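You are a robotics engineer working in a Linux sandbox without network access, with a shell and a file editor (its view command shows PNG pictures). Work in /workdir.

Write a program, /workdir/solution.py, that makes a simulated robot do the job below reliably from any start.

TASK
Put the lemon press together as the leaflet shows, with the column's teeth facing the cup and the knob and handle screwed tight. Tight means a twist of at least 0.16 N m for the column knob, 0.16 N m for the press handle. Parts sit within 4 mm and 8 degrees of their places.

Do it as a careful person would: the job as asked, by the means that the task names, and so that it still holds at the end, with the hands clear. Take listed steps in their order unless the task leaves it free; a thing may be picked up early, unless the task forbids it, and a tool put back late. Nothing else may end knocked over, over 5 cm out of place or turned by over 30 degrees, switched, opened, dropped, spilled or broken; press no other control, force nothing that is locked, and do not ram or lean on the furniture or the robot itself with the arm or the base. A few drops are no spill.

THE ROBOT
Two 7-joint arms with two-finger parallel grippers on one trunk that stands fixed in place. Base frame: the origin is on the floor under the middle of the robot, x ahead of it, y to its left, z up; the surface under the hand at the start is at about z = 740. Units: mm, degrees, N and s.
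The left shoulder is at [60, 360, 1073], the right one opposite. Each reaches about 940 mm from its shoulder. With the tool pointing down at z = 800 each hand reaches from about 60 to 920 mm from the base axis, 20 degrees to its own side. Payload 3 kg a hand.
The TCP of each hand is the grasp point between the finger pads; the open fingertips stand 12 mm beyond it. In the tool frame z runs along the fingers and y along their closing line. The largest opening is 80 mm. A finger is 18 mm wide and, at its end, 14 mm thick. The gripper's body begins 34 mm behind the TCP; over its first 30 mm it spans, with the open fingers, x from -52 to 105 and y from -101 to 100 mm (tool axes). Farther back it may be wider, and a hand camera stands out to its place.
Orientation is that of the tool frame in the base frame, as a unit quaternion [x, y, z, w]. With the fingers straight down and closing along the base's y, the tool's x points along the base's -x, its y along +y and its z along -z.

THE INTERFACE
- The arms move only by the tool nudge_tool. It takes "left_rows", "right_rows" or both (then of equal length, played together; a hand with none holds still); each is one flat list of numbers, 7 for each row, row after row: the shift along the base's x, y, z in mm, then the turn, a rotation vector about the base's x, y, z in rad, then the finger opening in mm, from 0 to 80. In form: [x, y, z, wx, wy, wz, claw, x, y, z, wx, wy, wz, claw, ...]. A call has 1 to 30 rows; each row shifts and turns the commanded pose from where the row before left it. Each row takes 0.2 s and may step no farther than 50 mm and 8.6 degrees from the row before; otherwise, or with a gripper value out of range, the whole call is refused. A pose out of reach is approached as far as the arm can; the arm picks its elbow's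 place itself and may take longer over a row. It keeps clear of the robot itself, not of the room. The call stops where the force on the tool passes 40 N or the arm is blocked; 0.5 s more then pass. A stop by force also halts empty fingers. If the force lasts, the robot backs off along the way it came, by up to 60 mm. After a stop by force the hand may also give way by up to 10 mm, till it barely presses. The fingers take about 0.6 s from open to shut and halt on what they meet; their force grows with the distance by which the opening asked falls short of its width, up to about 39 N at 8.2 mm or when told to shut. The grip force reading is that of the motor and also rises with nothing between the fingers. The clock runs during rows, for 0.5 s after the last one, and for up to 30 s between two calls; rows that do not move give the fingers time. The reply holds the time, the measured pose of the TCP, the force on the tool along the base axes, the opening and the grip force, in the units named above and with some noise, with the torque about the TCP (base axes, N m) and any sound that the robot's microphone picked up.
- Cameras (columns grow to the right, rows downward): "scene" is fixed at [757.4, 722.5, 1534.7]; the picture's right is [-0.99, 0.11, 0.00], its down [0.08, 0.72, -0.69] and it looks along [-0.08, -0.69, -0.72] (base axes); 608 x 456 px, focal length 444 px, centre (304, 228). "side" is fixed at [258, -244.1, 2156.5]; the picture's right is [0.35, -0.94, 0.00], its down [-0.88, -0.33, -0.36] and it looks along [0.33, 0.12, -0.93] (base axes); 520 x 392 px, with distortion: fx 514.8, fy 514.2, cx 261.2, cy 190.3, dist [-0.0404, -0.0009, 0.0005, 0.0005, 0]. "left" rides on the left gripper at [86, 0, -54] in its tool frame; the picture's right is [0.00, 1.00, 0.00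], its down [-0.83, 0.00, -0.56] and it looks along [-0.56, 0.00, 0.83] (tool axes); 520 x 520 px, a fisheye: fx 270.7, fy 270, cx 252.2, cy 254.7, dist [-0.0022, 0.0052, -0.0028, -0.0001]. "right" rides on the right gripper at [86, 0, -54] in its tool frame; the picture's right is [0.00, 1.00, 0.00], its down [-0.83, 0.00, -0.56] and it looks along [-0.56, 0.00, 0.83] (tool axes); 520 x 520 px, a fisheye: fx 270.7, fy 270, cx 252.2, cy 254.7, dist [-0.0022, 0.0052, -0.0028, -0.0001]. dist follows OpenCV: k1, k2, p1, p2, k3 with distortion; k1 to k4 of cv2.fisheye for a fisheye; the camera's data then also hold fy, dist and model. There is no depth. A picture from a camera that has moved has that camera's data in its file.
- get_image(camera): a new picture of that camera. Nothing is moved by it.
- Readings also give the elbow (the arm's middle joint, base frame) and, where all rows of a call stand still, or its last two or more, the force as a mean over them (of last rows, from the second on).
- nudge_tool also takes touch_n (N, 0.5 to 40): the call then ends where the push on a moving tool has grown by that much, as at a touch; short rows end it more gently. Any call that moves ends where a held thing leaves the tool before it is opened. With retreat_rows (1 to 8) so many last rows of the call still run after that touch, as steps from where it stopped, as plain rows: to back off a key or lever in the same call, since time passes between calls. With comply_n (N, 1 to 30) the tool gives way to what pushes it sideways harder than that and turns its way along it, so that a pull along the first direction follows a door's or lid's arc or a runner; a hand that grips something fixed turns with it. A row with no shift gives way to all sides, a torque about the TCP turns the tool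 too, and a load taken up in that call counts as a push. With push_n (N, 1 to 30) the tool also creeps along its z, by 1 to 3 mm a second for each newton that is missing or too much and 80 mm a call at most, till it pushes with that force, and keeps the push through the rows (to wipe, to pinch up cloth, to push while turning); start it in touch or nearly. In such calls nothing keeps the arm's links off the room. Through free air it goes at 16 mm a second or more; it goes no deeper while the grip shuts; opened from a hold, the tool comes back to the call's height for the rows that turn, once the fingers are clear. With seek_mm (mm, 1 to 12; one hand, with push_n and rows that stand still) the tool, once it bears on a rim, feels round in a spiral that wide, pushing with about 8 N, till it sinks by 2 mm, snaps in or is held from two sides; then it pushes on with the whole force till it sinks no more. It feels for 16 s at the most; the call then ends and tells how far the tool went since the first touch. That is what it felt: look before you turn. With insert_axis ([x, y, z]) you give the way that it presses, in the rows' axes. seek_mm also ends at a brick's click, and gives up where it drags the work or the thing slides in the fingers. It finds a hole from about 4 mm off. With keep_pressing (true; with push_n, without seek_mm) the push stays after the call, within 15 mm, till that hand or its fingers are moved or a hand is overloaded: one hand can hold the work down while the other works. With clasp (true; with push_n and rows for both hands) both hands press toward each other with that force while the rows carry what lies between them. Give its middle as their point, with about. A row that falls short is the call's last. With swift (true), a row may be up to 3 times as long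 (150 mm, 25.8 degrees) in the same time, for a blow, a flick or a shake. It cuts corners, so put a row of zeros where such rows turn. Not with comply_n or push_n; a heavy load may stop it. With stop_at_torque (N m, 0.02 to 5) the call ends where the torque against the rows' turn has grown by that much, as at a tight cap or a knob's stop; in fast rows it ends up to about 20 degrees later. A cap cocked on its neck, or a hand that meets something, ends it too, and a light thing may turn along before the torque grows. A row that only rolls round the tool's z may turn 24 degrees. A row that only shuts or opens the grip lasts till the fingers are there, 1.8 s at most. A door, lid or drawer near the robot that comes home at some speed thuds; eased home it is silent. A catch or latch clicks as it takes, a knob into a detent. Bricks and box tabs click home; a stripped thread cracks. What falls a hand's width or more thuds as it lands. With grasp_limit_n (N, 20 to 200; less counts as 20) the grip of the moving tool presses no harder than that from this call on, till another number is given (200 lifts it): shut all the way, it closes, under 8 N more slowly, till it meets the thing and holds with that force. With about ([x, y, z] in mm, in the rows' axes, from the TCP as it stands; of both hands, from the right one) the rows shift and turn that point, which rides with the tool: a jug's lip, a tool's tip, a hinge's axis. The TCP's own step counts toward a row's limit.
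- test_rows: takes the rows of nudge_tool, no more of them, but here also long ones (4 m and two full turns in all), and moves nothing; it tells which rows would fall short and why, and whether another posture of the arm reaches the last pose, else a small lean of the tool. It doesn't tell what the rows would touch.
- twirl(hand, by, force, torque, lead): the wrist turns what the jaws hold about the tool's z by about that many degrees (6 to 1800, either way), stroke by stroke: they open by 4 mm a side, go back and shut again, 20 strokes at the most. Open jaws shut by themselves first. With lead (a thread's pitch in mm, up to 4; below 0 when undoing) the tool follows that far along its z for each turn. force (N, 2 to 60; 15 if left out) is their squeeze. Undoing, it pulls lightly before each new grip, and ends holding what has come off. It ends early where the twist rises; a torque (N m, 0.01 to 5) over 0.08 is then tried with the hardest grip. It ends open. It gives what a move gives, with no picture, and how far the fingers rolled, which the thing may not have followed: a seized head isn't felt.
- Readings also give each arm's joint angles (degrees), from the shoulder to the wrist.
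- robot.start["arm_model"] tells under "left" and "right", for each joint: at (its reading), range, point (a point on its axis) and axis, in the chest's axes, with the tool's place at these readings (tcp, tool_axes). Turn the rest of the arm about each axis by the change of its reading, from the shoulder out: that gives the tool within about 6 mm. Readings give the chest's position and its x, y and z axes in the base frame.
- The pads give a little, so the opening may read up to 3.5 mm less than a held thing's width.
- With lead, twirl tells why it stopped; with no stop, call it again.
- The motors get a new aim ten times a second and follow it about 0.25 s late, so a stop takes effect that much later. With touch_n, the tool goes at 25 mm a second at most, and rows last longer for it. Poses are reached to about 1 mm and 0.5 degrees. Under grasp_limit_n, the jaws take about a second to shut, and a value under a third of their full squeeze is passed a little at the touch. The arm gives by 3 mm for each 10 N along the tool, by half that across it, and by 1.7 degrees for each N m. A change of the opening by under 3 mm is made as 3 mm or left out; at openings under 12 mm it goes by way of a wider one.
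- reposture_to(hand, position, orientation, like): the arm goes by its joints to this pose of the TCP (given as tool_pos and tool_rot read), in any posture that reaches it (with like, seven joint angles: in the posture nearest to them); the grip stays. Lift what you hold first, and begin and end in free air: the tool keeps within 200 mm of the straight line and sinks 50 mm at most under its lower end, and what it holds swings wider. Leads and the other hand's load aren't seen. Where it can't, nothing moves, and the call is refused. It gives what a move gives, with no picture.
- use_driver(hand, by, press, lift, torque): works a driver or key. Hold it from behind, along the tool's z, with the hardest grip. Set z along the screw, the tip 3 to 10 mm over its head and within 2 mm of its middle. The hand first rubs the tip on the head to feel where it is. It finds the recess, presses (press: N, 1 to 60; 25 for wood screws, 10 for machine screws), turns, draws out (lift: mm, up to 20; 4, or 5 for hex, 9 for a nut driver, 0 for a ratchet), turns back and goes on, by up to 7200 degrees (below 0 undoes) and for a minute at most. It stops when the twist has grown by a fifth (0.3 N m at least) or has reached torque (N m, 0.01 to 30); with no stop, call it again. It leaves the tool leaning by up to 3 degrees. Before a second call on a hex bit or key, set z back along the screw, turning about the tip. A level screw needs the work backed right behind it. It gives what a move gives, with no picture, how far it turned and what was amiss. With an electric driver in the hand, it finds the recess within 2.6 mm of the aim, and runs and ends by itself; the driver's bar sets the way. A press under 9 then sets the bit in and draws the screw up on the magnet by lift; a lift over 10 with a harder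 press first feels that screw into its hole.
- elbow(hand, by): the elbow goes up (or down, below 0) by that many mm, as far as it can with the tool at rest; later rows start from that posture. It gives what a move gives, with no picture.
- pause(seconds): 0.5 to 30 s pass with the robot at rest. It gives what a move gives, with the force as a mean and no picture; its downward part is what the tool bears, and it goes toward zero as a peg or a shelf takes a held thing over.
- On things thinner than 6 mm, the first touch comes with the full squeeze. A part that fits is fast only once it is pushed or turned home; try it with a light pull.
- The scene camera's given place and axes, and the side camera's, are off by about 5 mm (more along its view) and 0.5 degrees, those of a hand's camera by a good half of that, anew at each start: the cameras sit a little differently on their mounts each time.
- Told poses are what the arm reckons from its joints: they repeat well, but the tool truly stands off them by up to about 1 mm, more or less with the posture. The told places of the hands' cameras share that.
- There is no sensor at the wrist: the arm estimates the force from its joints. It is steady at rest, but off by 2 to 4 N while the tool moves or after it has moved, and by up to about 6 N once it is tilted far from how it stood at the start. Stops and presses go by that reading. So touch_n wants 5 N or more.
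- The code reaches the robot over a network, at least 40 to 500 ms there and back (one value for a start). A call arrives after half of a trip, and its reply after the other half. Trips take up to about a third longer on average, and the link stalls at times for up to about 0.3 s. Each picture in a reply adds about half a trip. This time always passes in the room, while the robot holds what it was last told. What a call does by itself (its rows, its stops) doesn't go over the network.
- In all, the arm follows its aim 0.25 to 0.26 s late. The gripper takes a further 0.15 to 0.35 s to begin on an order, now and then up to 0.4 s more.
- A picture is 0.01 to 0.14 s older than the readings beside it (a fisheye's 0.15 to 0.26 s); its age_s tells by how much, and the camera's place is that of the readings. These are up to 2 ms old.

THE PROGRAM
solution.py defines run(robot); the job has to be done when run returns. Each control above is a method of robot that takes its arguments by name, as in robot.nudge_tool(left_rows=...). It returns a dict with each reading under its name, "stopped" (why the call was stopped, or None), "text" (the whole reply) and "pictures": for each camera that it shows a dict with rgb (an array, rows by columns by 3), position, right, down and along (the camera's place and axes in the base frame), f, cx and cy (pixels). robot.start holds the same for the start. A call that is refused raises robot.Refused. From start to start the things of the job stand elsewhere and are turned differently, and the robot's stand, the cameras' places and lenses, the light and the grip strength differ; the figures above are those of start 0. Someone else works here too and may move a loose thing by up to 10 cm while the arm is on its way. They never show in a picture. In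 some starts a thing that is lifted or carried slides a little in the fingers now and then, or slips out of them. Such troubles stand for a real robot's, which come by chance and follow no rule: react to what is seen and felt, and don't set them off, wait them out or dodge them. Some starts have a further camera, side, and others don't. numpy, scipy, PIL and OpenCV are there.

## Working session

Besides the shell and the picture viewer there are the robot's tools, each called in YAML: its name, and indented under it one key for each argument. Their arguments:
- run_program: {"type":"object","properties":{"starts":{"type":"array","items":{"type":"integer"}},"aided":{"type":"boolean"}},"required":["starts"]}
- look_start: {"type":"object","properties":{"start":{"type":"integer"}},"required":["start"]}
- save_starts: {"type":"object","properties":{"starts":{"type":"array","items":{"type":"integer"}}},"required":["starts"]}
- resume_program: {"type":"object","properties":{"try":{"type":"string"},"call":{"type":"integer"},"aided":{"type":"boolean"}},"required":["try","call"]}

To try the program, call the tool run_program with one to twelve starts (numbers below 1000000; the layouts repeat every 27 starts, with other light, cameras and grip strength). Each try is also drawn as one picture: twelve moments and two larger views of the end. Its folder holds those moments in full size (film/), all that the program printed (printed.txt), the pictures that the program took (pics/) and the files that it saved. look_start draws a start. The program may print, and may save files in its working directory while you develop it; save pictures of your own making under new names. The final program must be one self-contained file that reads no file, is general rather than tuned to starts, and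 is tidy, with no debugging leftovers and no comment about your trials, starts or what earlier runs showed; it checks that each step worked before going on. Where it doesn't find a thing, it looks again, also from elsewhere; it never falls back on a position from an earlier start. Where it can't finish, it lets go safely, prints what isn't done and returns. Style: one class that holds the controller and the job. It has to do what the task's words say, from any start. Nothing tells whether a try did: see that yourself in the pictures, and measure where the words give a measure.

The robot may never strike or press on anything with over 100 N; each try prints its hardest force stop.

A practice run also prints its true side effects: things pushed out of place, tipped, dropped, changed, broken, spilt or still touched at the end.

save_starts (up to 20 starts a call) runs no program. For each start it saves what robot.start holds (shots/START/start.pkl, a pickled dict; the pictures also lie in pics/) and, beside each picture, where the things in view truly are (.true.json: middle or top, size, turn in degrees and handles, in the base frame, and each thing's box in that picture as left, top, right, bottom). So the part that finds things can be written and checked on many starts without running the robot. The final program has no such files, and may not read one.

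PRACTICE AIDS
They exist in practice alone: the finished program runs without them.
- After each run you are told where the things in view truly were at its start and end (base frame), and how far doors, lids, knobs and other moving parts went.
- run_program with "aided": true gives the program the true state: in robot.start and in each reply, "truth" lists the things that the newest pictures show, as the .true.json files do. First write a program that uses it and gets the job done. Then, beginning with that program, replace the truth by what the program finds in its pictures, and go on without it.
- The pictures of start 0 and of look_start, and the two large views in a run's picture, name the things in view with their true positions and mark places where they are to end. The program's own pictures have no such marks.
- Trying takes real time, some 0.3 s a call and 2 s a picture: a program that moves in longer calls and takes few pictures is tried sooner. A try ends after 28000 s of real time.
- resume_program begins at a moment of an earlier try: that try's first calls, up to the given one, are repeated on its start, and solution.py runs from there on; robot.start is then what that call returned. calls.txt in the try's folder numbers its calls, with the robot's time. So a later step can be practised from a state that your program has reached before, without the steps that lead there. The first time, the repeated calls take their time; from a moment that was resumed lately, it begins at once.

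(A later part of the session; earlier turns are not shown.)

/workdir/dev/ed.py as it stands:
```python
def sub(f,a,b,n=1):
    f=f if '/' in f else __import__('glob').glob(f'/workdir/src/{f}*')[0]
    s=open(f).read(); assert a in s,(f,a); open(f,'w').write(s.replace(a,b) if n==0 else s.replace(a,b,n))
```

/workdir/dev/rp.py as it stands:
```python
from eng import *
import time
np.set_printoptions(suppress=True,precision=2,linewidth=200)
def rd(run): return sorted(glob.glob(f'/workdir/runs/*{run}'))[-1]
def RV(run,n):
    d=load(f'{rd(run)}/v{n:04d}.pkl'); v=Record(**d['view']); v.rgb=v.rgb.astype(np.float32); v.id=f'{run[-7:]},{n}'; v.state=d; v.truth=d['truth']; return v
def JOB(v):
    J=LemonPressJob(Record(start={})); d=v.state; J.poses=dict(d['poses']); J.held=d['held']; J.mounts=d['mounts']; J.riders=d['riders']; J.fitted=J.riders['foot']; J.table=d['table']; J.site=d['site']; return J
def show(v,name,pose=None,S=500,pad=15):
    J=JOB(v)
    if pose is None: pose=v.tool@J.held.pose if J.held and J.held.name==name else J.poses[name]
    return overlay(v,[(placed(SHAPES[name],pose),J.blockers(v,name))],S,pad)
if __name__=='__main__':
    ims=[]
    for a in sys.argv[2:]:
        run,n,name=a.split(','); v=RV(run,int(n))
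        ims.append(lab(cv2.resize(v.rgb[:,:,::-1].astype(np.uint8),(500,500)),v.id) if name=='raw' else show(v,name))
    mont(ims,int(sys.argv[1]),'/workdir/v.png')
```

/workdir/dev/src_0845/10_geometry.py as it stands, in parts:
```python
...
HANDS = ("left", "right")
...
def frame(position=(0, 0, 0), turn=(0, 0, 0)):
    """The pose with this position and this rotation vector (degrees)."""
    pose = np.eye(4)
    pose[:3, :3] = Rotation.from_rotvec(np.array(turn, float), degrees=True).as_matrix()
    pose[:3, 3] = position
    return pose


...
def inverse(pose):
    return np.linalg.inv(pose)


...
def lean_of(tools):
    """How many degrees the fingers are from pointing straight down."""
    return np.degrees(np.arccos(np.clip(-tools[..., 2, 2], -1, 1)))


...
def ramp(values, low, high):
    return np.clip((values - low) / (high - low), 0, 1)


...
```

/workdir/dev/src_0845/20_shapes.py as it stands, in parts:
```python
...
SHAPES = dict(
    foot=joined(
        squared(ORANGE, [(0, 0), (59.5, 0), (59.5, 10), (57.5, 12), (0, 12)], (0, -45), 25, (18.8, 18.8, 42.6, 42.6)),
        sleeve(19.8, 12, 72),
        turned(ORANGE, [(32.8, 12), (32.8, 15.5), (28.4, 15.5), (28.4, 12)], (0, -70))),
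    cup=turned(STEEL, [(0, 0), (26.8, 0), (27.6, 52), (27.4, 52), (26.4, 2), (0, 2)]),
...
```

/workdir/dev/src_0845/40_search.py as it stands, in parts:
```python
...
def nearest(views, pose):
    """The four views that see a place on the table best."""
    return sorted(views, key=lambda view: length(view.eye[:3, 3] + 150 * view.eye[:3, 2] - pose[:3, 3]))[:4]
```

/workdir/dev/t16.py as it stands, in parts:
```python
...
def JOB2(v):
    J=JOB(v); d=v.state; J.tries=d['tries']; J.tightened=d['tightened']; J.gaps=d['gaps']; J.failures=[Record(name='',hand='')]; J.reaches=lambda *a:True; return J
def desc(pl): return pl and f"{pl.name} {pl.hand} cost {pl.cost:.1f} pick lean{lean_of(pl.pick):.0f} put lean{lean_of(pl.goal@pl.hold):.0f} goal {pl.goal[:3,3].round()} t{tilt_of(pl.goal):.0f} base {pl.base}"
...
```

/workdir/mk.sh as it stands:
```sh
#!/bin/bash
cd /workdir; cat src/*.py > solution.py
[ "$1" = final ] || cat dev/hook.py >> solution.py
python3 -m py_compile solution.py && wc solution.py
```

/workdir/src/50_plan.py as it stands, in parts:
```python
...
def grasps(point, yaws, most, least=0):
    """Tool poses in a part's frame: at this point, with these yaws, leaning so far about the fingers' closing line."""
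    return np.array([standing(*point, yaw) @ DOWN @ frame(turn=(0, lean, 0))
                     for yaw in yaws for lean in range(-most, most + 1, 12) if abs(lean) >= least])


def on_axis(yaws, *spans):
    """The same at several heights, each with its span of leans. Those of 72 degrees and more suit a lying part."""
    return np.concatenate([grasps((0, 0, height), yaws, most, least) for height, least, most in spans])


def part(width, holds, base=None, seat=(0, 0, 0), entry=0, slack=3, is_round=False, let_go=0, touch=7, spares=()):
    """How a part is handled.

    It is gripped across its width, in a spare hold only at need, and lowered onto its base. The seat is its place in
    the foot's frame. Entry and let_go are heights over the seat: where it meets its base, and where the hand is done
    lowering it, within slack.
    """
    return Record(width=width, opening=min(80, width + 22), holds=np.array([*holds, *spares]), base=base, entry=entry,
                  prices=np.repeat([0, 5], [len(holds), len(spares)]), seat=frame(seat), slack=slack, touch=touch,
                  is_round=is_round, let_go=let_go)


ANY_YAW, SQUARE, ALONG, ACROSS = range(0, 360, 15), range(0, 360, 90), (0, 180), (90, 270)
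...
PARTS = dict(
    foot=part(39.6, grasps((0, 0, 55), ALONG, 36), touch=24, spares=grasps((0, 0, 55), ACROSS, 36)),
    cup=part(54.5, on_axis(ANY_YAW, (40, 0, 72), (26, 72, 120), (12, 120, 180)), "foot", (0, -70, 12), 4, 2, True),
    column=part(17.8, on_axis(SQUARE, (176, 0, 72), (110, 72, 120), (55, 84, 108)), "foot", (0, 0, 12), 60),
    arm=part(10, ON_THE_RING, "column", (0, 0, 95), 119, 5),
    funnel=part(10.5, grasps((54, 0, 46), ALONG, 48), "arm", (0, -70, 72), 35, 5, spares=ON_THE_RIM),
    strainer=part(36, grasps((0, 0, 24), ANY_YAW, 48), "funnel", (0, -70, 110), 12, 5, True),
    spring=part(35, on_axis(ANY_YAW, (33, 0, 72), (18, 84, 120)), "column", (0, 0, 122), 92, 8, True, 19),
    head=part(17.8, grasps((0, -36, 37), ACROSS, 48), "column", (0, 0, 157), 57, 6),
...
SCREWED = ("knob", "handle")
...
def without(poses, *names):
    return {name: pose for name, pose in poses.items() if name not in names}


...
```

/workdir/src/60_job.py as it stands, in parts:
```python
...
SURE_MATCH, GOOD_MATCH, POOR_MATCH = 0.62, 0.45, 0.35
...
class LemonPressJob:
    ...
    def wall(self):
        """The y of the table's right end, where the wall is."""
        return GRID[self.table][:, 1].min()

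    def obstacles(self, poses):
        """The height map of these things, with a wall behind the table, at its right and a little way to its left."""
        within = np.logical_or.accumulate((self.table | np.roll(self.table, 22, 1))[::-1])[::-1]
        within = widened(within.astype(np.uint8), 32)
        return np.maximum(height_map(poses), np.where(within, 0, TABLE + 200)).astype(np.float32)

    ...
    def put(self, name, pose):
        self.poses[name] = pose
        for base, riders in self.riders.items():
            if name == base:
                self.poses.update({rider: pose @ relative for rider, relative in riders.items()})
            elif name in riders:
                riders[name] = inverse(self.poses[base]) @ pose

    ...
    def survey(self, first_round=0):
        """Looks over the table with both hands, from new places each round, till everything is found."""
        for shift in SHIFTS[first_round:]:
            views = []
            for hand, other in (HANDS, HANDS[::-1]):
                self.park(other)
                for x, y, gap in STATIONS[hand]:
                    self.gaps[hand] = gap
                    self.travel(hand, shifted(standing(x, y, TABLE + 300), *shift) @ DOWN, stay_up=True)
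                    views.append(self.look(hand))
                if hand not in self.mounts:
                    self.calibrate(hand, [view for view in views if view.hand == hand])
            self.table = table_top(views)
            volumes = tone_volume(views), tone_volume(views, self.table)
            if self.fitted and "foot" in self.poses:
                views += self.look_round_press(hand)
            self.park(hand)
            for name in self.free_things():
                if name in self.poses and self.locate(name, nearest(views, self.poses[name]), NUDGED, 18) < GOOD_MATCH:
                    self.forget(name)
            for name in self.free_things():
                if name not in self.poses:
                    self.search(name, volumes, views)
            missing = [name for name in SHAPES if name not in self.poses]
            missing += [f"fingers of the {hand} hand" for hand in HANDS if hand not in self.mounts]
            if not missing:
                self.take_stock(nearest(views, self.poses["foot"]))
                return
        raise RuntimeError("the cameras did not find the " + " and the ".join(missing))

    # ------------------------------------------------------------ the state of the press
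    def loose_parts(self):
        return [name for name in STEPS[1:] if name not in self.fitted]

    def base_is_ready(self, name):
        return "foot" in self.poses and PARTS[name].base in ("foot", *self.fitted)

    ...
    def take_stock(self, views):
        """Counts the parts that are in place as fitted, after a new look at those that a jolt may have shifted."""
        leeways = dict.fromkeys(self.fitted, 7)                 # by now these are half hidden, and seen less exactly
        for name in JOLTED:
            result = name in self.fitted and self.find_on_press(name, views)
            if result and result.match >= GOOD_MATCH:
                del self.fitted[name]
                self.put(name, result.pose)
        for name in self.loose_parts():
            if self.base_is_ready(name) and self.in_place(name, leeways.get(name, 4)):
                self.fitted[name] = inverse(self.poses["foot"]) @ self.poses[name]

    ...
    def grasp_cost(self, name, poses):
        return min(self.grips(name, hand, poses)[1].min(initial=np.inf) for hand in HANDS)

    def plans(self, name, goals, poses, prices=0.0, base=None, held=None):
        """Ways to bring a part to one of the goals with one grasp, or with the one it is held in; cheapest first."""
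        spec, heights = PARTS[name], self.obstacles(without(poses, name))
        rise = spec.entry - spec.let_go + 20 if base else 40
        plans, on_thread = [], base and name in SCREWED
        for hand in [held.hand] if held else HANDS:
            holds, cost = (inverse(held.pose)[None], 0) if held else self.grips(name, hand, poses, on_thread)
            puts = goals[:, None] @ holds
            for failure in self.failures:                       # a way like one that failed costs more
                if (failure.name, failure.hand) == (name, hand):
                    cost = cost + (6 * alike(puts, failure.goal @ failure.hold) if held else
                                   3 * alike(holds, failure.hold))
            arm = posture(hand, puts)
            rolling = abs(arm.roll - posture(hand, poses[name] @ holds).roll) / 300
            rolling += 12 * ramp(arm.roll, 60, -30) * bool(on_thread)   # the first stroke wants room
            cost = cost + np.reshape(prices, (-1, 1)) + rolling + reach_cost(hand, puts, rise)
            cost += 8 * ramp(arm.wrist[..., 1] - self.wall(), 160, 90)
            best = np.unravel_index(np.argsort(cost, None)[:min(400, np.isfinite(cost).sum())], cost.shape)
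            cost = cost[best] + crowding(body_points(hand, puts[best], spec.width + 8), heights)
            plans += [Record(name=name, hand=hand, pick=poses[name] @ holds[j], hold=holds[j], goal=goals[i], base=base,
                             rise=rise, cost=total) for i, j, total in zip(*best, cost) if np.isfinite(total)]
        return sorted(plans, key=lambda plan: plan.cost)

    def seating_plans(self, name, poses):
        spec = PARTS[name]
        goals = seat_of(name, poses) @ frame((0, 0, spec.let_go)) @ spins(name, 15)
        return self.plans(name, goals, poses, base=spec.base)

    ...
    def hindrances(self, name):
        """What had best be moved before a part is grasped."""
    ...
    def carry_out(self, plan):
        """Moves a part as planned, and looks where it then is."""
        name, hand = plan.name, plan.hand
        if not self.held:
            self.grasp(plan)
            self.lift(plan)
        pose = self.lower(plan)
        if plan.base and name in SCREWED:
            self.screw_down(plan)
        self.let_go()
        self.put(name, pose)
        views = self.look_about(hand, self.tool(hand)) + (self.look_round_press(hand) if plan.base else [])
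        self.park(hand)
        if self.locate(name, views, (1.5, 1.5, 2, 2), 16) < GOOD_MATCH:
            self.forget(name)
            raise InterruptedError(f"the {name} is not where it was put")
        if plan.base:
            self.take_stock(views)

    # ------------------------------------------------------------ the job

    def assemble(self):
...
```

```bash
cd /workdir/dev && export OMP_NUM_THREADS=1 && cp -r ../src src_1030 && grep -h "find_on_press funnel" ../runs/05[234]*/log.txt | sed 's/.*= m\([0-9.]*\).*/\1/' | sort | head -8 | tr '\n' ' '; python3 - <<'E'
from ed import *
sub('50','"column", (0, 0, 122), 92, 8, True, 19)','"column", (0, 0, 122), 92, 25, True, 4)')
sub('60','''        spec, heights = PARTS[name], self.obstacles(without(poses, name))
        rise = spec.entry - spec.let_go + 20 if base else 40
        plans, on_thread = [], base and name in SCREWED
''','''        spec, plans = PARTS[name], []
        on_thread, down_column = bool(base) and name in SCREWED, bool(base) and name == "spring"
        heights = self.obstacles(without(poses, name, *["column"] * down_column))
        rise = spec.entry - spec.let_go + 20 if base else 40
''')
sub('60','''* bool(on_thread)   # the first stroke wants room
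''','''* on_thread     # the first stroke wants room
''')
sub('60','''            cost += 8 * ramp(arm.wrist[..., 1] - self.wall(), 160, 90)
''','''            cost += 8 * ramp(arm.wrist[..., 1] - self.wall(), 160, 90)
            cost += 3 * (lean_of(puts) < 30) * down_column      # the column stops an upright hand: the spring must drop
''')
sub('60','''            if result and result.match >= GOOD_MATCH:
                del self.fitted[name]
                self.put(name, result.pose)
        for name in self.loose_parts():
            if self.base_is_ready(name) and self.in_place''','''            if result:
                del self.fitted[name], self.poses[name]
            if result and result.match >= GOOD_MATCH:
                self.put(name, result.pose)
        for name in self.loose_parts():
            if name in self.poses and self.base_is_ready(name) and self.in_place''')
sub('60','''            missing = [name for name in SHAPES if name not in self.poses]
            missing += [f"fingers of the {hand} hand" for hand in HANDS if hand not in self.mounts]
            if not missing:
                self.take_stock(nearest(views, self.poses["foot"]))
                return
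        raise RuntimeError("the cameras did not find the " + " and the ".join(missing))
''','''            if not self.missing():
                self.take_stock(nearest(views, self.poses["foot"]))
            if not self.missing():
                return
        raise RuntimeError("the cameras did not find the " + " and the ".join(self.missing()))

    def missing(self):
        return ([name for name in SHAPES if name not in self.poses] +
                [f"fingers of the {hand} hand" for hand in HANDS if hand not in self.mounts])
''')
sub('60','''        if plan.base:
            self.take_stock(views)
''','''        if plan.base:
            self.take_stock(views)
        if self.missing():
            raise InterruptedError(f"the {self.missing()[0]} is not where it was")
''')
E
grep -n "def things_about" -A5 ../src/60_job.py; grep -n "def take_stock" -A16 ../src/60_job.py; awk 'length>120{print FILENAME": "FNR}' ../src/*
```

```text
0.29 0.33 0.33 0.37 0.38 0.41 0.59 0.60 95:    def things_about(self):
96-        """The things to keep clear of: those that are found, and a lost part where it may have stayed on the press."""
97-        due = [name for name in self.loose_parts() if self.base_is_ready(name) and not self.held]
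98-        return {**{name: shifted(seat_of(name, self.poses), z=PARTS[name].entry) for name in due}, **self.poses}
99-
100-    def clear_levels(self, hand, poses):
427:    def take_stock(self, views):
428-        """Counts the parts that are in place as fitted, after a new look at those that a jolt may have shifted."""
429-        leeways = dict.fromkeys(self.fitted, 7)                 # by now these are half hidden, and seen less exactly
430-        for name in JOLTED:
431-            result = name in self.fitted and self.find_on_press(name, views)
432-            if result:
433-                del self.fitted[name], self.poses[name]
434-            if result and result.match >= GOOD_MATCH:
435-                self.put(name, result.pose)
436-        for name in self.loose_parts():
437-            if name in self.poses and self.base_is_ready(name) and self.in_place(name, leeways.get(name, 4)):
438-                self.fitted[name] = inverse(self.poses["foot"]) @ self.poses[name]
439-
440-    # ------------------------------------------------------------ planning
441-
442-    def at_turn_of(self, name, poses, site):
443-        """The things as they will stand when a part's turn has come."""
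```

```bash
cd /workdir && grep "find_on_press funnel" runs/05[234]*/log.txt | grep -E "= m0\.[0-4]" | cut -c1-200; for r in $(grep -l -E "find_on_press funnel.*= m0\.[0-4]" runs/05[234]*/log.txt); do n=$(grep -E "find_on_press funnel.*= m0\.[0-4]" $r | head -1 | awk '{print $1}'); echo $r $n; awk -v a=$((n-45)) -v b=$n '$1>=a && $1<=b' $r | grep -E "!!|search|take_stock" | cut -c1-200; done
```

```text
runs/053_start155/log.txt: 784 1430.8     find_on_press funnel [v780 v778 v782 v766] = m0.37 s0.45(647.2,20.3,811.6 y-94.3 t5.2) 
runs/053_start155/log.txt: 810 1504.4     find_on_press funnel [v806 v804 v808 v802] = m0.38 s0.48(647.1,20.8,811.9 y-95.5 t7.1) 
runs/053_start155/log.txt: 836 1578.8     find_on_press funnel [v832 v830 v834 v818] = m0.41 s0.49(646.9,20.9,812.2 y-95.5 t7.0) 
runs/054_start126/log.txt: 216  407.8     find_on_press funnel [v214 v212 v210 v193] = m0.29 s0.58(657.2,137.3,813.2 y178.7 t2.5) 
runs/054_start163/log.txt: 223  368.6     find_on_press funnel [v221 v217 v219 v200] = m0.33 s0.65(656.8,97.0,813.0 y-78.8 t1.2) 
runs/054_start163/log.txt: 263  460.6     find_on_press funnel [v261 v256 v258 v239] = m0.33 s0.66(655.6,95.6,813.0 y-79.5 t2.6) 
runs/053_start155/log.txt 784
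 756 1378.9     !! the funnel slipped out of the fingers
 784 1430.8   search strainer [arr arr] [v760 v762 v764 v766 v770 v772 v774 v776] = None (843.2,-344.4,767.5 y-177.4 t137.6) ERR(185.6,-351.4,-100.5 y-118) truetilt 82 z840.0 cpu15
 784 1430.8   search funnel [arr arr] [v760 v762 v764 v766 v770 v772 v774 v776] = None  cpu215
runs/054_start126/log.txt 216
 183  346.9     !! the funnel slipped out of the fingers
 216  407.8   search funnel [arr arr] [v187 v189 v191 v193 v198 v201 v204 v207] = None (654.0,-269.0,751.5 y103.9 t47.9) ERR(-1.1,-0.0,44.1 y-11) truetilt 48 z697.0 cpu51
 216  407.8   > take_stock [v214 v212 v210 v193]
 216  407.8   < take_stock = None cup column arm
runs/054_start163/log.txt 223
 190  313.4     !! the funnel slipped out of the fingers
 223  368.6   search funnel [arr arr] [v194 v196 v198 v200 v206 v209 v212 v215] = None (666.1,-376.9,739.4 y149.5 t0.3) ERR(-0.8,-1.1,-0.7 y-0) truetilt 0 z740.0 cpu54
 223  368.6   > take_stock [v221 v217 v219 v200]
 223  368.6   < take_stock = None cup column arm
```

```bash
cd /workdir && ./mk.sh && cd dev && export OMP_NUM_THREADS=1 && cat > t85.py <<'E'
from t16 import *
for r in [126,149,154,155,156,157,158,159,160,161,162,163]:
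    run=f'054_start{r}'; L=open(rd(run)+'/log.txt').read().split('\n')
    l=[x for x in L if '> carry_out <spring' in x][-1]; n=int(l.split()[0])
    ids=[int(x[-8:-4]) for x in sorted(glob.glob(rd(run)+'/v*.pkl'))]; v=RV(run,min(i for i in ids if i>n)); J=JOB2(v); J.failures=[]
    P=J.seating_plans('spring',J.poses); print(r,l.split('<')[1][:22],l.split()[-1],'->',desc(P[0]) if P else None, P and inverse(P[0].hold)[0,3].round())
E
python3 t85.py
```

```text
 1713 10895 92080 solution.py
126 spring left cost 10.8  t24.0)> -> spring left cost 7.1 pick lean36 put lean36 goal [657.  65. 866.] t0 base column -19.0
149 spring left cost 6.0 g t12.0)> -> spring left cost 3.0 pick lean0 put lean0 goal [699.  22. 866.] t0 base column 0.0
154 spring left cost 11.2  t36.0)> -> spring left cost 5.8 pick lean36 put lean36 goal [656. 134. 866.] t0 base column 19.0
155 spring left cost 6.6 g t24.0)> -> spring left cost 1.8 pick lean36 put lean36 goal [724.  19. 866.] t0 base column 19.0
156 spring right cost 10.8 t24.0)> -> spring right cost 5.5 pick lean36 put lean36 goal [621. -27. 866.] t0 base column 19.0
157 spring left cost 6.0 g t12.0)> -> spring left cost 3.0 pick lean0 put lean0 goal [702.  45. 866.] t0 base column 0.0
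158 spring left cost 6.6 g t24.0)> -> spring left cost 3.6 pick lean12 put lean12 goal [755. -16. 866.] t0 base column 7.0
159 spring left cost 6.0 g t12.0)> -> spring left cost 3.0 pick lean0 put lean0 goal [678.  88. 867.] t0 base column 0.0
160 spring left cost 6.0 g t12.0)> -> spring left cost 1.8 pick lean36 put lean36 goal [679.  66. 866.] t0 base column -19.0
161 spring left cost 10.1  t24.0)> -> spring left cost 7.7 pick lean24 put lean24 goal [682.  43. 867.] t0 base column 13.0
162 spring left cost 6.1 g t12.0)> -> spring left cost 3.6 pick lean12 put lean12 goal [700. -67. 866.] t0 base column 7.0
163 spring left cost 7.6 g t12.0)> -> spring left cost 4.8 pick lean12 put lean12 goal [723. 111. 866.] t0 base column -7.0
```

```bash
cd /workdir/dev && export OMP_NUM_THREADS=1 && python3 - <<'E'
from ed import *
sub('60','''            cost += 3 * (lean_of(puts) < 30) * down_column      # the column stops an upright hand: the spring must drop
''','')
sub('60','''        spec, plans = PARTS[name], []
        on_thread, down_column = bool(base) and name in SCREWED, bool(base) and name == "spring"
        heights = self.obstacles(without(poses, name, *["column"] * down_column))
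''','''        spec, plans, on_thread = PARTS[name], [], bool(base) and name in SCREWED
        felt_for = ["column"] if base and name == "spring" else []  # unless the hand leans, it meets the column's top
        heights = self.obstacles(without(poses, name, *felt_for))
''')
sub('50','''    spring=part(35, on_axis(ANY_YAW, (33, 0, 72), (18, 84, 120)), "column", (0, 0, 122), 92, 25, True, 4),''',
'''    spring=part(35, on_axis(ANY_YAW, (33, 36, 72), (18, 84, 120)), "column", (0, 0, 122), 92, 25, True, 4,
                spares=grasps((0, 0, 33), ANY_YAW, 24)),''')
E
cat >> t85.py <<'E'
    print('    ',round(J.grasp_cost('spring',J.poses),1),J.hindrances('spring'))
E
python3 t85.py
```

```text
126 spring left cost 10.8  t24.0)> -> spring left cost 7.1 pick lean36 put lean36 goal [657.  65. 866.] t0 base column -19.0
     6.2 []
149 spring left cost 6.0 g t12.0)> -> spring left cost 1.8 pick lean36 put lean36 goal [699.  22. 866.] t0 base column 19.0
     0.9 []
154 spring left cost 11.2  t36.0)> -> spring left cost 5.8 pick lean36 put lean36 goal [656. 134. 866.] t0 base column 19.0
     4.9 []
155 spring left cost 6.6 g t24.0)> -> spring left cost 1.8 pick lean36 put lean36 goal [724.  19. 866.] t0 base column 19.0
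     0.9 []
156 spring right cost 10.8 t24.0)> -> spring right cost 5.5 pick lean36 put lean36 goal [621. -27. 866.] t0 base column 19.0
     4.6 []
157 spring left cost 6.0 g t12.0)> -> spring left cost 1.8 pick lean36 put lean36 goal [702.  45. 866.] t0 base column 19.0
     0.9 []
158 spring left cost 6.6 g t24.0)> -> spring left cost 1.8 pick lean36 put lean36 goal [755. -16. 866.] t0 base column 19.0
     0.9 []
159 spring left cost 6.0 g t12.0)> -> spring left cost 1.8 pick lean36 put lean36 goal [678.  88. 867.] t0 base column 19.0
     0.9 []
160 spring left cost 6.0 g t12.0)> -> spring left cost 1.8 pick lean36 put lean36 goal [679.  66. 866.] t0 base column -19.0
     0.9 []
161 spring left cost 10.1  t24.0)> -> spring left cost 9.7 pick lean24 put lean24 goal [682.  43. 867.] t0 base column 13.0
     9.1 []
162 spring left cost 6.1 g t12.0)> -> spring left cost 1.8 pick lean36 put lean36 goal [700. -67. 866.] t0 base column 19.0
     0.9 []
163 spring left cost 7.6 g t12.0)> -> spring left cost 6.8 pick lean12 put lean12 goal [723. 111. 866.] t0 base column -7.0
     6.5 ['handle']
```

```bash
cd /workdir/dev && export OMP_NUM_THREADS=1 && python3 - <<'E'
from ed import *
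sub('50','''def part(width, holds, base=None, seat=(0, 0, 0), entry=0, slack=3, is_round=False, let_go=0, touch=7, spares=()):''',
'''def part(width, holds, base=None, seat=(0, 0, 0), entry=0, slack=3, is_round=False, let_go=0, touch=7, spares=(),
         price=5):''')
sub('50','''in a spare hold only at need, and''','''in a spare hold only at a price, and''')
sub('50','''prices=np.repeat([0, 5], [len(holds), len(spares)]), seat=frame(seat), slack=slack, touch=touch,
                  is_round=is_round, let_go=let_go)''','''prices=np.repeat([0, price], [len(holds), len(spares)]), seat=frame(seat), slack=slack,
                  touch=touch, is_round=is_round, let_go=let_go)''')
sub('50','spares=grasps((0, 0, 33), ANY_YAW, 24)),','spares=grasps((0, 0, 33), ANY_YAW, 24), price=2.8),')
E
grep -n "def part" -A12 ../src/50_plan.py; python3 t85.py | tail -8; cd ..; awk 'length>120{print FILENAME": "FNR}' src/*; ./mk.sh
```

```text
138:def part(width, holds, base=None, seat=(0, 0, 0), entry=0, slack=3, is_round=False, let_go=0, touch=7, spares=(),
139-         price=5):
140-    """How a part is handled.
141-
142-    It is gripped across its width, in a spare hold only at a price, and lowered onto its base. The seat is its place in
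143-    the foot's frame. Entry and let_go are heights over the seat: where it meets its base, and where the hand is done
144-    lowering it, within slack.
145-    """
146-    return Record(width=width, opening=min(80, width + 22), holds=np.array([*holds, *spares]), base=base, entry=entry,
147-                  prices=np.repeat([0, price], [len(holds), len(spares)]), seat=frame(seat), slack=slack,
148-                  touch=touch, is_round=is_round, let_go=let_go)
149-
150-
160 spring left cost 6.0 g t12.0)> -> spring left cost 1.8 pick lean36 put lean36 goal [679.  66. 866.] t0 base column -19.0
     0.9 []
161 spring left cost 10.1  t24.0)> -> spring left cost 7.5 pick lean24 put lean24 goal [682.  43. 867.] t0 base column 13.0
     6.9 []
162 spring left cost 6.1 g t12.0)> -> spring left cost 1.8 pick lean36 put lean36 goal [700. -67. 866.] t0 base column 19.0
     0.9 []
163 spring left cost 7.6 g t12.0)> -> spring left cost 4.6 pick lean12 put lean12 goal [723. 111. 866.] t0 base column -7.0
     4.3 []
 1714 10895 92101 solution.py
```

run_program:
  starts: [126,155,164,165,166,167,168,169,170,171,172,173]
  aided: true

```text
start 126: the program ran to its end; ended at 1461 s after 753 calls; force stops 0; side effects: none; picture: runs/055_start126/film.png
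truly, at the start (base frame, mm): press foot middle [757.0, 133.0, 776.0], turned -62.0 degrees; juice cup middle [801.0, 505.0, 766.0], turned 54.0 degrees; toothed column middle [813.0, 366.0, 847.0], turned 0.0 degrees; ring arm middle [673.0, 356.0, 753.0], turned 96.0 degrees; juice funnel middle [642.0, -288.0, 764.0], turned 84.0 degrees; strainer cone middle [810.0, -73.0, 758.0], turned -22.0 degrees; return spring middle [920.0, 312.0, 758.0], turned 54.0 degrees; press head middle [671.0, -69.0, 763.0], turned 43.0 degrees; column knob middle [789.0, -358.0, 750.0], turned 92.0 degrees; press handle middle [813.0, 291.0, 833.0], turned -90.0 degrees; drying block middle [813.0, 331.0, 764.0], turned -90.0 degrees
truly, at the end (base frame, mm): press foot middle [656.0, 111.0, 776.0], turned -180.0 degrees; juice cup middle [657.0, 136.0, 778.0], turned 25.0 degrees; toothed column middle [656.0, 67.0, 853.0], turned 180.0 degrees; ring arm middle [657.0, 116.0, 848.0], turned 180.0 degrees; juice funnel middle [646.0, 137.0, 836.0], turned 180.0 degrees; strainer cone middle [659.0, 138.0, 867.0], turned -38.0 degrees; return spring middle [657.0, 67.0, 880.0], turned 74.0 degrees; press head middle [647.0, 110.0, 920.0], turned 180.0 degrees; column knob middle [656.0, 67.0, 952.0], turned 123.0 degrees; press handle middle [613.0, 70.0, 991.0], turned -135.0 degrees
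The press is put together.
calls 753 wall 1189s aside:foot | aside:handle | aside:spring

start 155: the program ran to its end; ended at 1236 s after 703 calls; force stops 0; side effects: none; picture: runs/055_start155/film.png
truly, at the start (base frame, mm): press foot middle [727.0, 48.0, 776.0], turned -91.0 degrees; juice cup middle [624.0, 420.0, 766.0], turned 75.0 degrees; toothed column middle [879.0, 243.0, 847.0], turned 7.0 degrees; ring arm middle [651.0, 212.0, 753.0], turned -34.0 degrees; juice funnel middle [704.0, -297.0, 764.0], turned 165.0 degrees; strainer cone middle [791.0, -170.0, 758.0], turned -99.0 degrees; return spring middle [781.0, 160.0, 758.0], turned 6.0 degrees; press head middle [679.0, -133.0, 763.0], turned -6.0 degrees; column knob middle [578.0, -94.0, 750.0], turned 86.0 degrees; press handle middle [888.0, 169.0, 833.0], turned -83.0 degrees; press leaflet middle [967.0, -230.0, 873.0], turned -90.0 degrees
truly, at the end (base frame, mm): press foot middle [677.0, 32.0, 776.0], turned -100.0 degrees; juice cup middle [653.0, 36.0, 778.0], turned 35.0 degrees; toothed column middle [721.0, 23.0, 853.0], turned -102.0 degrees; ring arm middle [673.0, 34.0, 848.0], turned -102.0 degrees; juice funnel middle [652.0, 27.0, 837.0], turned -101.0 degrees; strainer cone middle [654.0, 38.0, 868.0], turned -96.0 degrees; return spring middle [722.0, 24.0, 880.0], turned -7.0 degrees; press head middle [677.0, 24.0, 921.0], turned -103.0 degrees; column knob middle [721.0, 23.0, 952.0], turned 89.0 degrees; press handle middle [710.0, -17.0, 991.0], turned -118.0 degrees
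The press is put together.
calls 703 wall 1169s aside:foot | aside:handle

start 164: the program ran to its end; ended at 1370 s after 752 calls; force stops 0; side effects: none; picture: runs/055_start164/film.png
truly, at the start (base frame, mm): press foot middle [696.0, 22.0, 776.0], turned 17.0 degrees; juice cup middle [720.0, 401.0, 766.0], turned 66.0 degrees; toothed column middle [782.0, 268.0, 847.0], turned 10.0 degrees; ring arm middle [631.0, 222.0, 753.0], turned 118.0 degrees; juice funnel middle [723.0, -384.0, 764.0], turned -80.0 degrees; strainer cone middle [773.0, -224.0, 758.0], turned -63.0 degrees; return spring middle [839.0, 93.0, 758.0], turned 30.0 degrees; press head middle [641.0, -209.0, 763.0], turned -97.0 degrees; column knob middle [652.0, -113.0, 750.0], turned -173.0 degrees; press handle middle [795.0, 194.0, 833.0], turned -80.0 degrees; drying block middle [788.0, 234.0, 764.0], turned -80.0 degrees; press leaflet middle [973.0, -350.0, 873.0], turned -88.0 degrees
truly, at the end (base frame, mm): press foot middle [657.0, 29.0, 776.0], turned -100.0 degrees; juice cup middle [633.0, 33.0, 778.0], turned 26.0 degrees; toothed column middle [701.0, 20.0, 853.0], turned -100.0 degrees; ring arm middle [653.0, 29.0, 848.0], turned -100.0 degrees; juice funnel middle [631.0, 23.0, 837.0], turned -99.0 degrees; strainer cone middle [632.0, 34.0, 868.0], turned -41.0 degrees; return spring middle [701.0, 20.0, 880.0], turned 46.0 degrees; press head middle [657.0, 19.0, 920.0], turned -101.0 degrees; column knob middle [700.0, 20.0, 952.0], turned -123.0 degrees; press handle middle [690.0, -21.0, 991.0], turned -101.0 degrees
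Looking again: the spring is not where it was.
The press is put together.
calls 752 wall 1206s aside:spring | !!@25 | aside:spring | aside:foot

start 165: the program ran to its end; ended at 1209 s after 705 calls; force stops 0; side effects: none; picture: runs/055_start165/film.png
truly, at the start (base frame, mm): press foot middle [709.0, 59.0, 776.0], turned -106.0 degrees; juice cup middle [658.0, 459.0, 766.0], turned 132.0 degrees; toothed column middle [802.0, 340.0, 847.0], turned 22.0 degrees; ring arm middle [623.0, 293.0, 753.0], turned 25.0 degrees; juice funnel middle [719.0, -317.0, 764.0], turned -50.0 degrees; strainer cone middle [779.0, -137.0, 758.0], turned -138.0 degrees; return spring middle [826.0, 180.0, 758.0], turned -72.0 degrees; press head middle [656.0, -149.0, 763.0], turned 168.0 degrees; column knob middle [613.0, -265.0, 750.0], turned 5.0 degrees; press handle middle [830.0, 271.0, 833.0], turned -68.0 degrees; press leaflet middle [966.0, -229.0, 873.0], turned -89.0 degrees
truly, at the end (base frame, mm): press foot middle [657.0, 36.0, 776.0], turned -80.0 degrees; juice cup middle [632.0, 31.0, 778.0], turned 97.0 degrees; toothed column middle [701.0, 43.0, 853.0], turned -81.0 degrees; ring arm middle [653.0, 36.0, 848.0], turned -81.0 degrees; juice funnel middle [634.0, 22.0, 837.0], turned -80.0 degrees; strainer cone middle [631.0, 34.0, 868.0], turned -143.0 degrees; return spring middle [701.0, 43.0, 880.0], turned -78.0 degrees; press head middle [660.0, 27.0, 920.0], turned -82.0 degrees; column knob middle [701.0, 43.0, 952.0], turned 29.0 degrees; press handle middle [705.0, 1.0, 991.0], turned -97.0 degrees
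The press is put together.
calls 705 wall 1051s aside:foot

start 166: the program ran to its end; ended at 1233 s after 700 calls; force stops 0; side effects: none; picture: runs/055_start166/film.png
truly, at the start (base frame, mm): press foot middle [690.0, 76.0, 776.0], turned -27.0 degrees; juice cup middle [701.0, 474.0, 766.0], turned 77.0 degrees; toothed column middle [772.0, 346.0, 847.0], turned -12.0 degrees; ring arm middle [626.0, 312.0, 753.0], turned 92.0 degrees; juice funnel middle [678.0, -299.0, 764.0], turned 152.0 degrees; strainer cone middle [883.0, 117.0, 758.0], turned -36.0 degrees; return spring middle [866.0, 346.0, 758.0], turned 80.0 degrees; press head middle [745.0, -109.0, 763.0], turned 109.0 degrees; column knob middle [610.0, -147.0, 750.0], turned -120.0 degrees; press handle middle [756.0, 273.0, 833.0], turned -102.0 degrees
truly, at the end (base frame, mm): press foot middle [655.0, 14.0, 776.0], turned -80.0 degrees; juice cup middle [632.0, 10.0, 778.0], turned 42.0 degrees; toothed column middle [700.0, 22.0, 853.0], turned -81.0 degrees; ring arm middle [651.0, 14.0, 849.0], turned -81.0 degrees; juice funnel middle [633.0, 0.0, 837.0], turned -81.0 degrees; strainer cone middle [630.0, 10.0, 868.0], turned -45.0 degrees; return spring middle [700.0, 21.0, 880.0], turned 58.0 degrees; press head middle [658.0, 7.0, 921.0], turned -83.0 degrees; column knob middle [699.0, 21.0, 952.0], turned -81.0 degrees; press handle middle [703.0, -20.0, 991.0], turned -127.0 degrees
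The press is put together.
calls 700 wall 1170s aside:foot

start 167: the program ran to its end; ended at 1312 s after 707 calls; force stops 0; side effects: none; picture: runs/055_start167/film.png
truly, at the start (base frame, mm): press foot middle [715.0, -33.0, 776.0], turned -93.0 degrees; juice cup middle [716.0, 322.0, 766.0], turned 99.0 degrees; toothed column middle [882.0, 268.0, 847.0], turned 5.0 degrees; ring arm middle [673.0, 141.0, 753.0], turned -19.0 degrees; juice funnel middle [646.0, -416.0, 764.0], turned 24.0 degrees; strainer cone middle [808.0, -194.0, 758.0], turned 78.0 degrees; return spring middle [642.0, 315.0, 758.0], turned -139.0 degrees; press head middle [681.0, -275.0, 763.0], turned 99.0 degrees; column knob middle [828.0, -305.0, 750.0], turned -112.0 degrees; press handle middle [889.0, 193.0, 833.0], turned -85.0 degrees; press leaflet middle [974.0, -253.0, 873.0], turned -90.0 degrees
truly, at the end (base frame, mm): press foot middle [673.0, -36.0, 776.0], turned -40.0 degrees; juice cup middle [656.0, -55.0, 778.0], turned 73.0 degrees; toothed column middle [702.0, -1.0, 853.0], turned -41.0 degrees; ring arm middle [669.0, -38.0, 848.0], turned -41.0 degrees; juice funnel middle [665.0, -61.0, 837.0], turned -40.0 degrees; strainer cone middle [655.0, -55.0, 868.0], turned 98.0 degrees; return spring middle [702.0, 0.0, 880.0], turned 180.0 degrees; press head middle [680.0, -40.0, 920.0], turned -42.0 degrees; column knob middle [702.0, -2.0, 952.0], turned 12.0 degrees; press handle middle [732.0, -31.0, 991.0], turned -117.0 degrees
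The press is put together.
calls 707 wall 1182s aside:foot | aside:handle

start 168: the program ran to its end; ended at 1431 s after 733 calls; force stops 0; side effects: none; picture: runs/055_start168/film.png
truly, at the start (base frame, mm): press foot middle [702.0, -1.0, 776.0], turned -103.0 degrees; juice cup middle [616.0, 390.0, 766.0], turned -130.0 degrees; toothed column middle [882.0, 161.0, 847.0], turned 11.0 degrees; ring arm middle [695.0, 236.0, 753.0], turned -52.0 degrees; juice funnel middle [668.0, -392.0, 764.0], turned -58.0 degrees; strainer cone middle [767.0, -198.0, 758.0], turned -175.0 degrees; return spring middle [737.0, 383.0, 758.0], turned -85.0 degrees; press head middle [648.0, -174.0, 763.0], turned -89.0 degrees; column knob middle [814.0, -330.0, 750.0], turned 129.0 degrees; press handle middle [896.0, 87.0, 833.0], turned -79.0 degrees; drying block middle [889.0, 126.0, 764.0], turned -79.0 degrees; press leaflet middle [972.0, -294.0, 873.0], turned -88.0 degrees
truly, at the end (base frame, mm): press foot middle [656.0, 31.0, 776.0], turned -100.0 degrees; juice cup middle [632.0, 35.0, 778.0], turned -170.0 degrees; toothed column middle [699.0, 22.0, 853.0], turned -100.0 degrees; ring arm middle [651.0, 31.0, 848.0], turned -100.0 degrees; juice funnel middle [630.0, 25.0, 837.0], turned -99.0 degrees; strainer cone middle [630.0, 36.0, 868.0], turned -153.0 degrees; return spring middle [700.0, 23.0, 880.0], turned -125.0 degrees; press head middle [655.0, 21.0, 920.0], turned -101.0 degrees; column knob middle [698.0, 22.0, 952.0], turned -121.0 degrees; press handle middle [688.0, -19.0, 991.0], turned -116.0 degrees
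The press is put together.
calls 733 wall 1199s aside:foot | aside:handle

start 169: the program ran to its end; ended at 1586 s after 804 calls; force stops 0; side effects: none; picture: runs/055_start169/film.png
truly, at the start (base frame, mm): press foot middle [725.0, 9.0, 776.0], turned -2.0 degrees; juice cup middle [933.0, 304.0, 766.0], turned 79.0 degrees; toothed column middle [827.0, 264.0, 847.0], turned -14.0 degrees; ring arm middle [659.0, 268.0, 753.0], turned -148.0 degrees; juice funnel middle [768.0, -383.0, 764.0], turned -84.0 degrees; strainer cone middle [798.0, -156.0, 758.0], turned -1.0 degrees; return spring middle [910.0, 98.0, 758.0], turned 107.0 degrees; press head middle [633.0, -165.0, 763.0], turned -171.0 degrees; column knob middle [826.0, -255.0, 750.0], turned -33.0 degrees; press handle middle [809.0, 191.0, 833.0], turned -104.0 degrees; drying block middle [819.0, 230.0, 764.0], turned -104.0 degrees; press leaflet middle [979.0, -291.0, 873.0], turned -90.0 degrees
truly, at the end (base frame, mm): press foot middle [657.0, 59.0, 776.0], turned -80.0 degrees; juice cup middle [633.0, 55.0, 778.0], turned 119.0 degrees; toothed column middle [701.0, 67.0, 853.0], turned -80.0 degrees; ring arm middle [653.0, 58.0, 848.0], turned -80.0 degrees; juice funnel middle [635.0, 45.0, 836.0], turned -79.0 degrees; strainer cone middle [632.0, 56.0, 867.0], turned 25.0 degrees; return spring middle [701.0, 67.0, 880.0], turned 132.0 degrees; press head middle [660.0, 49.0, 920.0], turned -80.0 degrees; column knob middle [700.0, 66.0, 952.0], turned 81.0 degrees; press handle middle [705.0, 23.0, 991.0], turned -125.0 degrees
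Looking again: the arm is not where it was.
The press is put together.
calls 804 wall 1248s aside:handle | aside:spring | aside:foot | aside:column | !!@223

start 170: the program ran to its end; ended at 1291 s after 660 calls; force stops 0; side effects: none; picture: runs/055_start170/film.png
truly, at the start (base frame, mm): press foot middle [658.0, 16.0, 776.0], turned -144.0 degrees; juice cup middle [839.0, 419.0, 766.0], turned 62.0 degrees; toothed column middle [852.0, 272.0, 847.0], turned -20.0 degrees; ring arm middle [712.0, 236.0, 753.0], turned -3.0 degrees; juice funnel middle [679.0, -381.0, 764.0], turned 18.0 degrees; strainer cone middle [805.0, -176.0, 758.0], turned -150.0 degrees; return spring middle [822.0, 98.0, 758.0], turned 18.0 degrees; press head middle [648.0, -185.0, 763.0], turned -69.0 degrees; column knob middle [818.0, -377.0, 750.0], turned -87.0 degrees; press handle middle [827.0, 201.0, 833.0], turned -110.0 degrees; drying block middle [840.0, 239.0, 764.0], turned -110.0 degrees
truly, at the end (base frame, mm): press foot middle [658.0, 16.0, 776.0], turned -144.0 degrees; juice cup middle [644.0, 36.0, 778.0], turned 23.0 degrees; toothed column middle [684.0, -20.0, 853.0], turned -144.0 degrees; ring arm middle [656.0, 20.0, 848.0], turned -144.0 degrees; juice funnel middle [635.0, 29.0, 837.0], turned -144.0 degrees; strainer cone middle [644.0, 35.0, 868.0], turned -149.0 degrees; return spring middle [684.0, -20.0, 880.0], turned 6.0 degrees; press head middle [652.0, 10.0, 920.0], turned -145.0 degrees; column knob middle [684.0, -19.0, 952.0], turned 24.0 degrees; press handle middle [648.0, -42.0, 991.0], turned 5.0 degrees
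The press is put together.
calls 660 wall 1143s JOLT@249[  0. -21.   0.]

start 171: the program ran to its end; ended at 1643 s after 823 calls; force stops 0; side effects: none; picture: runs/055_start171/film.png
truly, at the start (base frame, mm): press foot middle [866.0, 55.0, 776.0], turned 108.0 degrees; juice cup middle [635.0, -15.0, 766.0], turned -6.0 degrees; toothed column middle [805.0, 267.0, 847.0], turned -6.0 degrees; ring arm middle [645.0, 204.0, 753.0], turned 74.0 degrees; juice funnel middle [802.0, -331.0, 764.0], turned -146.0 degrees; strainer cone middle [759.0, -133.0, 758.0], turned 69.0 degrees; return spring middle [661.0, 338.0, 758.0], turned 136.0 degrees; press head middle [629.0, -351.0, 763.0], turned -22.0 degrees; column knob middle [653.0, -112.0, 750.0], turned 107.0 degrees; press handle middle [797.0, 193.0, 833.0], turned -96.0 degrees; drying block middle [801.0, 232.0, 764.0], turned -96.0 degrees
truly, at the end (base frame, mm): press foot middle [655.0, 103.0, 776.0], turned -80.0 degrees; juice cup middle [631.0, 98.0, 778.0], turned 4.0 degrees; toothed column middle [699.0, 110.0, 853.0], turned -81.0 degrees; ring arm middle [651.0, 102.0, 848.0], turned -81.0 degrees; juice funnel middle [633.0, 87.0, 837.0], turned -81.0 degrees; strainer cone middle [631.0, 98.0, 868.0], turned 93.0 degrees; return spring middle [700.0, 110.0, 880.0], turned 101.0 degrees; press head middle [658.0, 94.0, 920.0], turned -82.0 degrees; column knob middle [699.0, 109.0, 952.0], turned 117.0 degrees; press handle middle [703.0, 67.0, 991.0], turned -111.0 degrees
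Looking again: the head is not where it was.
Looking again: the column is not where it was.
The press is put together.
calls 823 wall 1283s aside:arm | aside:foot | !!@333 | !!@383 | aside:head

start 172: the program ran to its end; ended at 1395 s after 743 calls; force stops 0; side effects: none; picture: runs/055_start172/film.png
truly, at the start (base frame, mm): press foot middle [916.0, 148.0, 776.0], turned 109.0 degrees; juice cup middle [678.0, 440.0, 766.0], turned 104.0 degrees; toothed column middle [803.0, 381.0, 847.0], turned -2.0 degrees; ring arm middle [653.0, 226.0, 753.0], turned -172.0 degrees; juice funnel middle [728.0, -156.0, 764.0], turned -3.0 degrees; strainer cone middle [785.0, -28.0, 758.0], turned 1.0 degrees; return spring middle [693.0, -18.0, 758.0], turned -140.0 degrees; press head middle [597.0, -55.0, 763.0], turned -177.0 degrees; column knob middle [698.0, -305.0, 750.0], turned 73.0 degrees; press handle middle [800.0, 306.0, 833.0], turned -92.0 degrees; drying block middle [802.0, 346.0, 764.0], turned -92.0 degrees
truly, at the end (base frame, mm): press foot middle [662.0, 131.0, 776.0], turned -160.0 degrees; juice cup middle [654.0, 155.0, 778.0], turned 79.0 degrees; toothed column middle [678.0, 89.0, 853.0], turned -161.0 degrees; ring arm middle [662.0, 135.0, 848.0], turned -160.0 degrees; juice funnel middle [644.0, 152.0, 837.0], turned -160.0 degrees; strainer cone middle [654.0, 157.0, 868.0], turned -39.0 degrees; return spring middle [678.0, 89.0, 880.0], turned -120.0 degrees; press head middle [655.0, 127.0, 920.0], turned -161.0 degrees; column knob middle [677.0, 89.0, 952.0], turned 107.0 degrees; press handle middle [637.0, 78.0, 991.0], turned -116.0 degrees
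Looking again: the foot is not where it was.
The press is put together.
calls 743 wall 1204s aside:arm | aside:foot | !!@55 | aside:foot

start 173: the program ran to its end; ended at 1372 s after 754 calls; force stops 0; side effects: none; picture: runs/055_start173/film.png
truly, at the start (base frame, mm): press foot middle [774.0, -19.0, 776.0], turned -93.0 degrees; juice cup middle [725.0, 501.0, 766.0], turned 86.0 degrees; toothed column middle [776.0, 352.0, 847.0], turned 20.0 degrees; ring arm middle [637.0, 292.0, 753.0], turned 156.0 degrees; juice funnel middle [667.0, -337.0, 764.0], turned 154.0 degrees; strainer cone middle [903.0, 132.0, 758.0], turned 2.0 degrees; return spring middle [616.0, -52.0, 758.0], turned 63.0 degrees; press head middle [704.0, -179.0, 763.0], turned -159.0 degrees; column knob middle [818.0, -307.0, 750.0], turned 71.0 degrees; press handle middle [801.0, 282.0, 833.0], turned -70.0 degrees; drying block middle [788.0, 319.0, 764.0], turned -70.0 degrees
truly, at the end (base frame, mm): press foot middle [693.0, 34.0, 776.0], turned -140.0 degrees; juice cup middle [677.0, 54.0, 778.0], turned 50.0 degrees; toothed column middle [722.0, 0.0, 853.0], turned -141.0 degrees; ring arm middle [692.0, 38.0, 848.0], turned -141.0 degrees; juice funnel middle [670.0, 48.0, 837.0], turned -140.0 degrees; strainer cone middle [678.0, 56.0, 868.0], turned 27.0 degrees; return spring middle [723.0, 0.0, 880.0], turned 71.0 degrees; press head middle [689.0, 28.0, 921.0], turned -143.0 degrees; column knob middle [722.0, 0.0, 952.0], turned -176.0 degrees; press handle middle [688.0, -24.0, 991.0], turned -97.0 degrees
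Looking again: the arm is not where it was.
The press is put together.
calls 754 wall 1184s aside:strainer | aside:foot | !!@123
```

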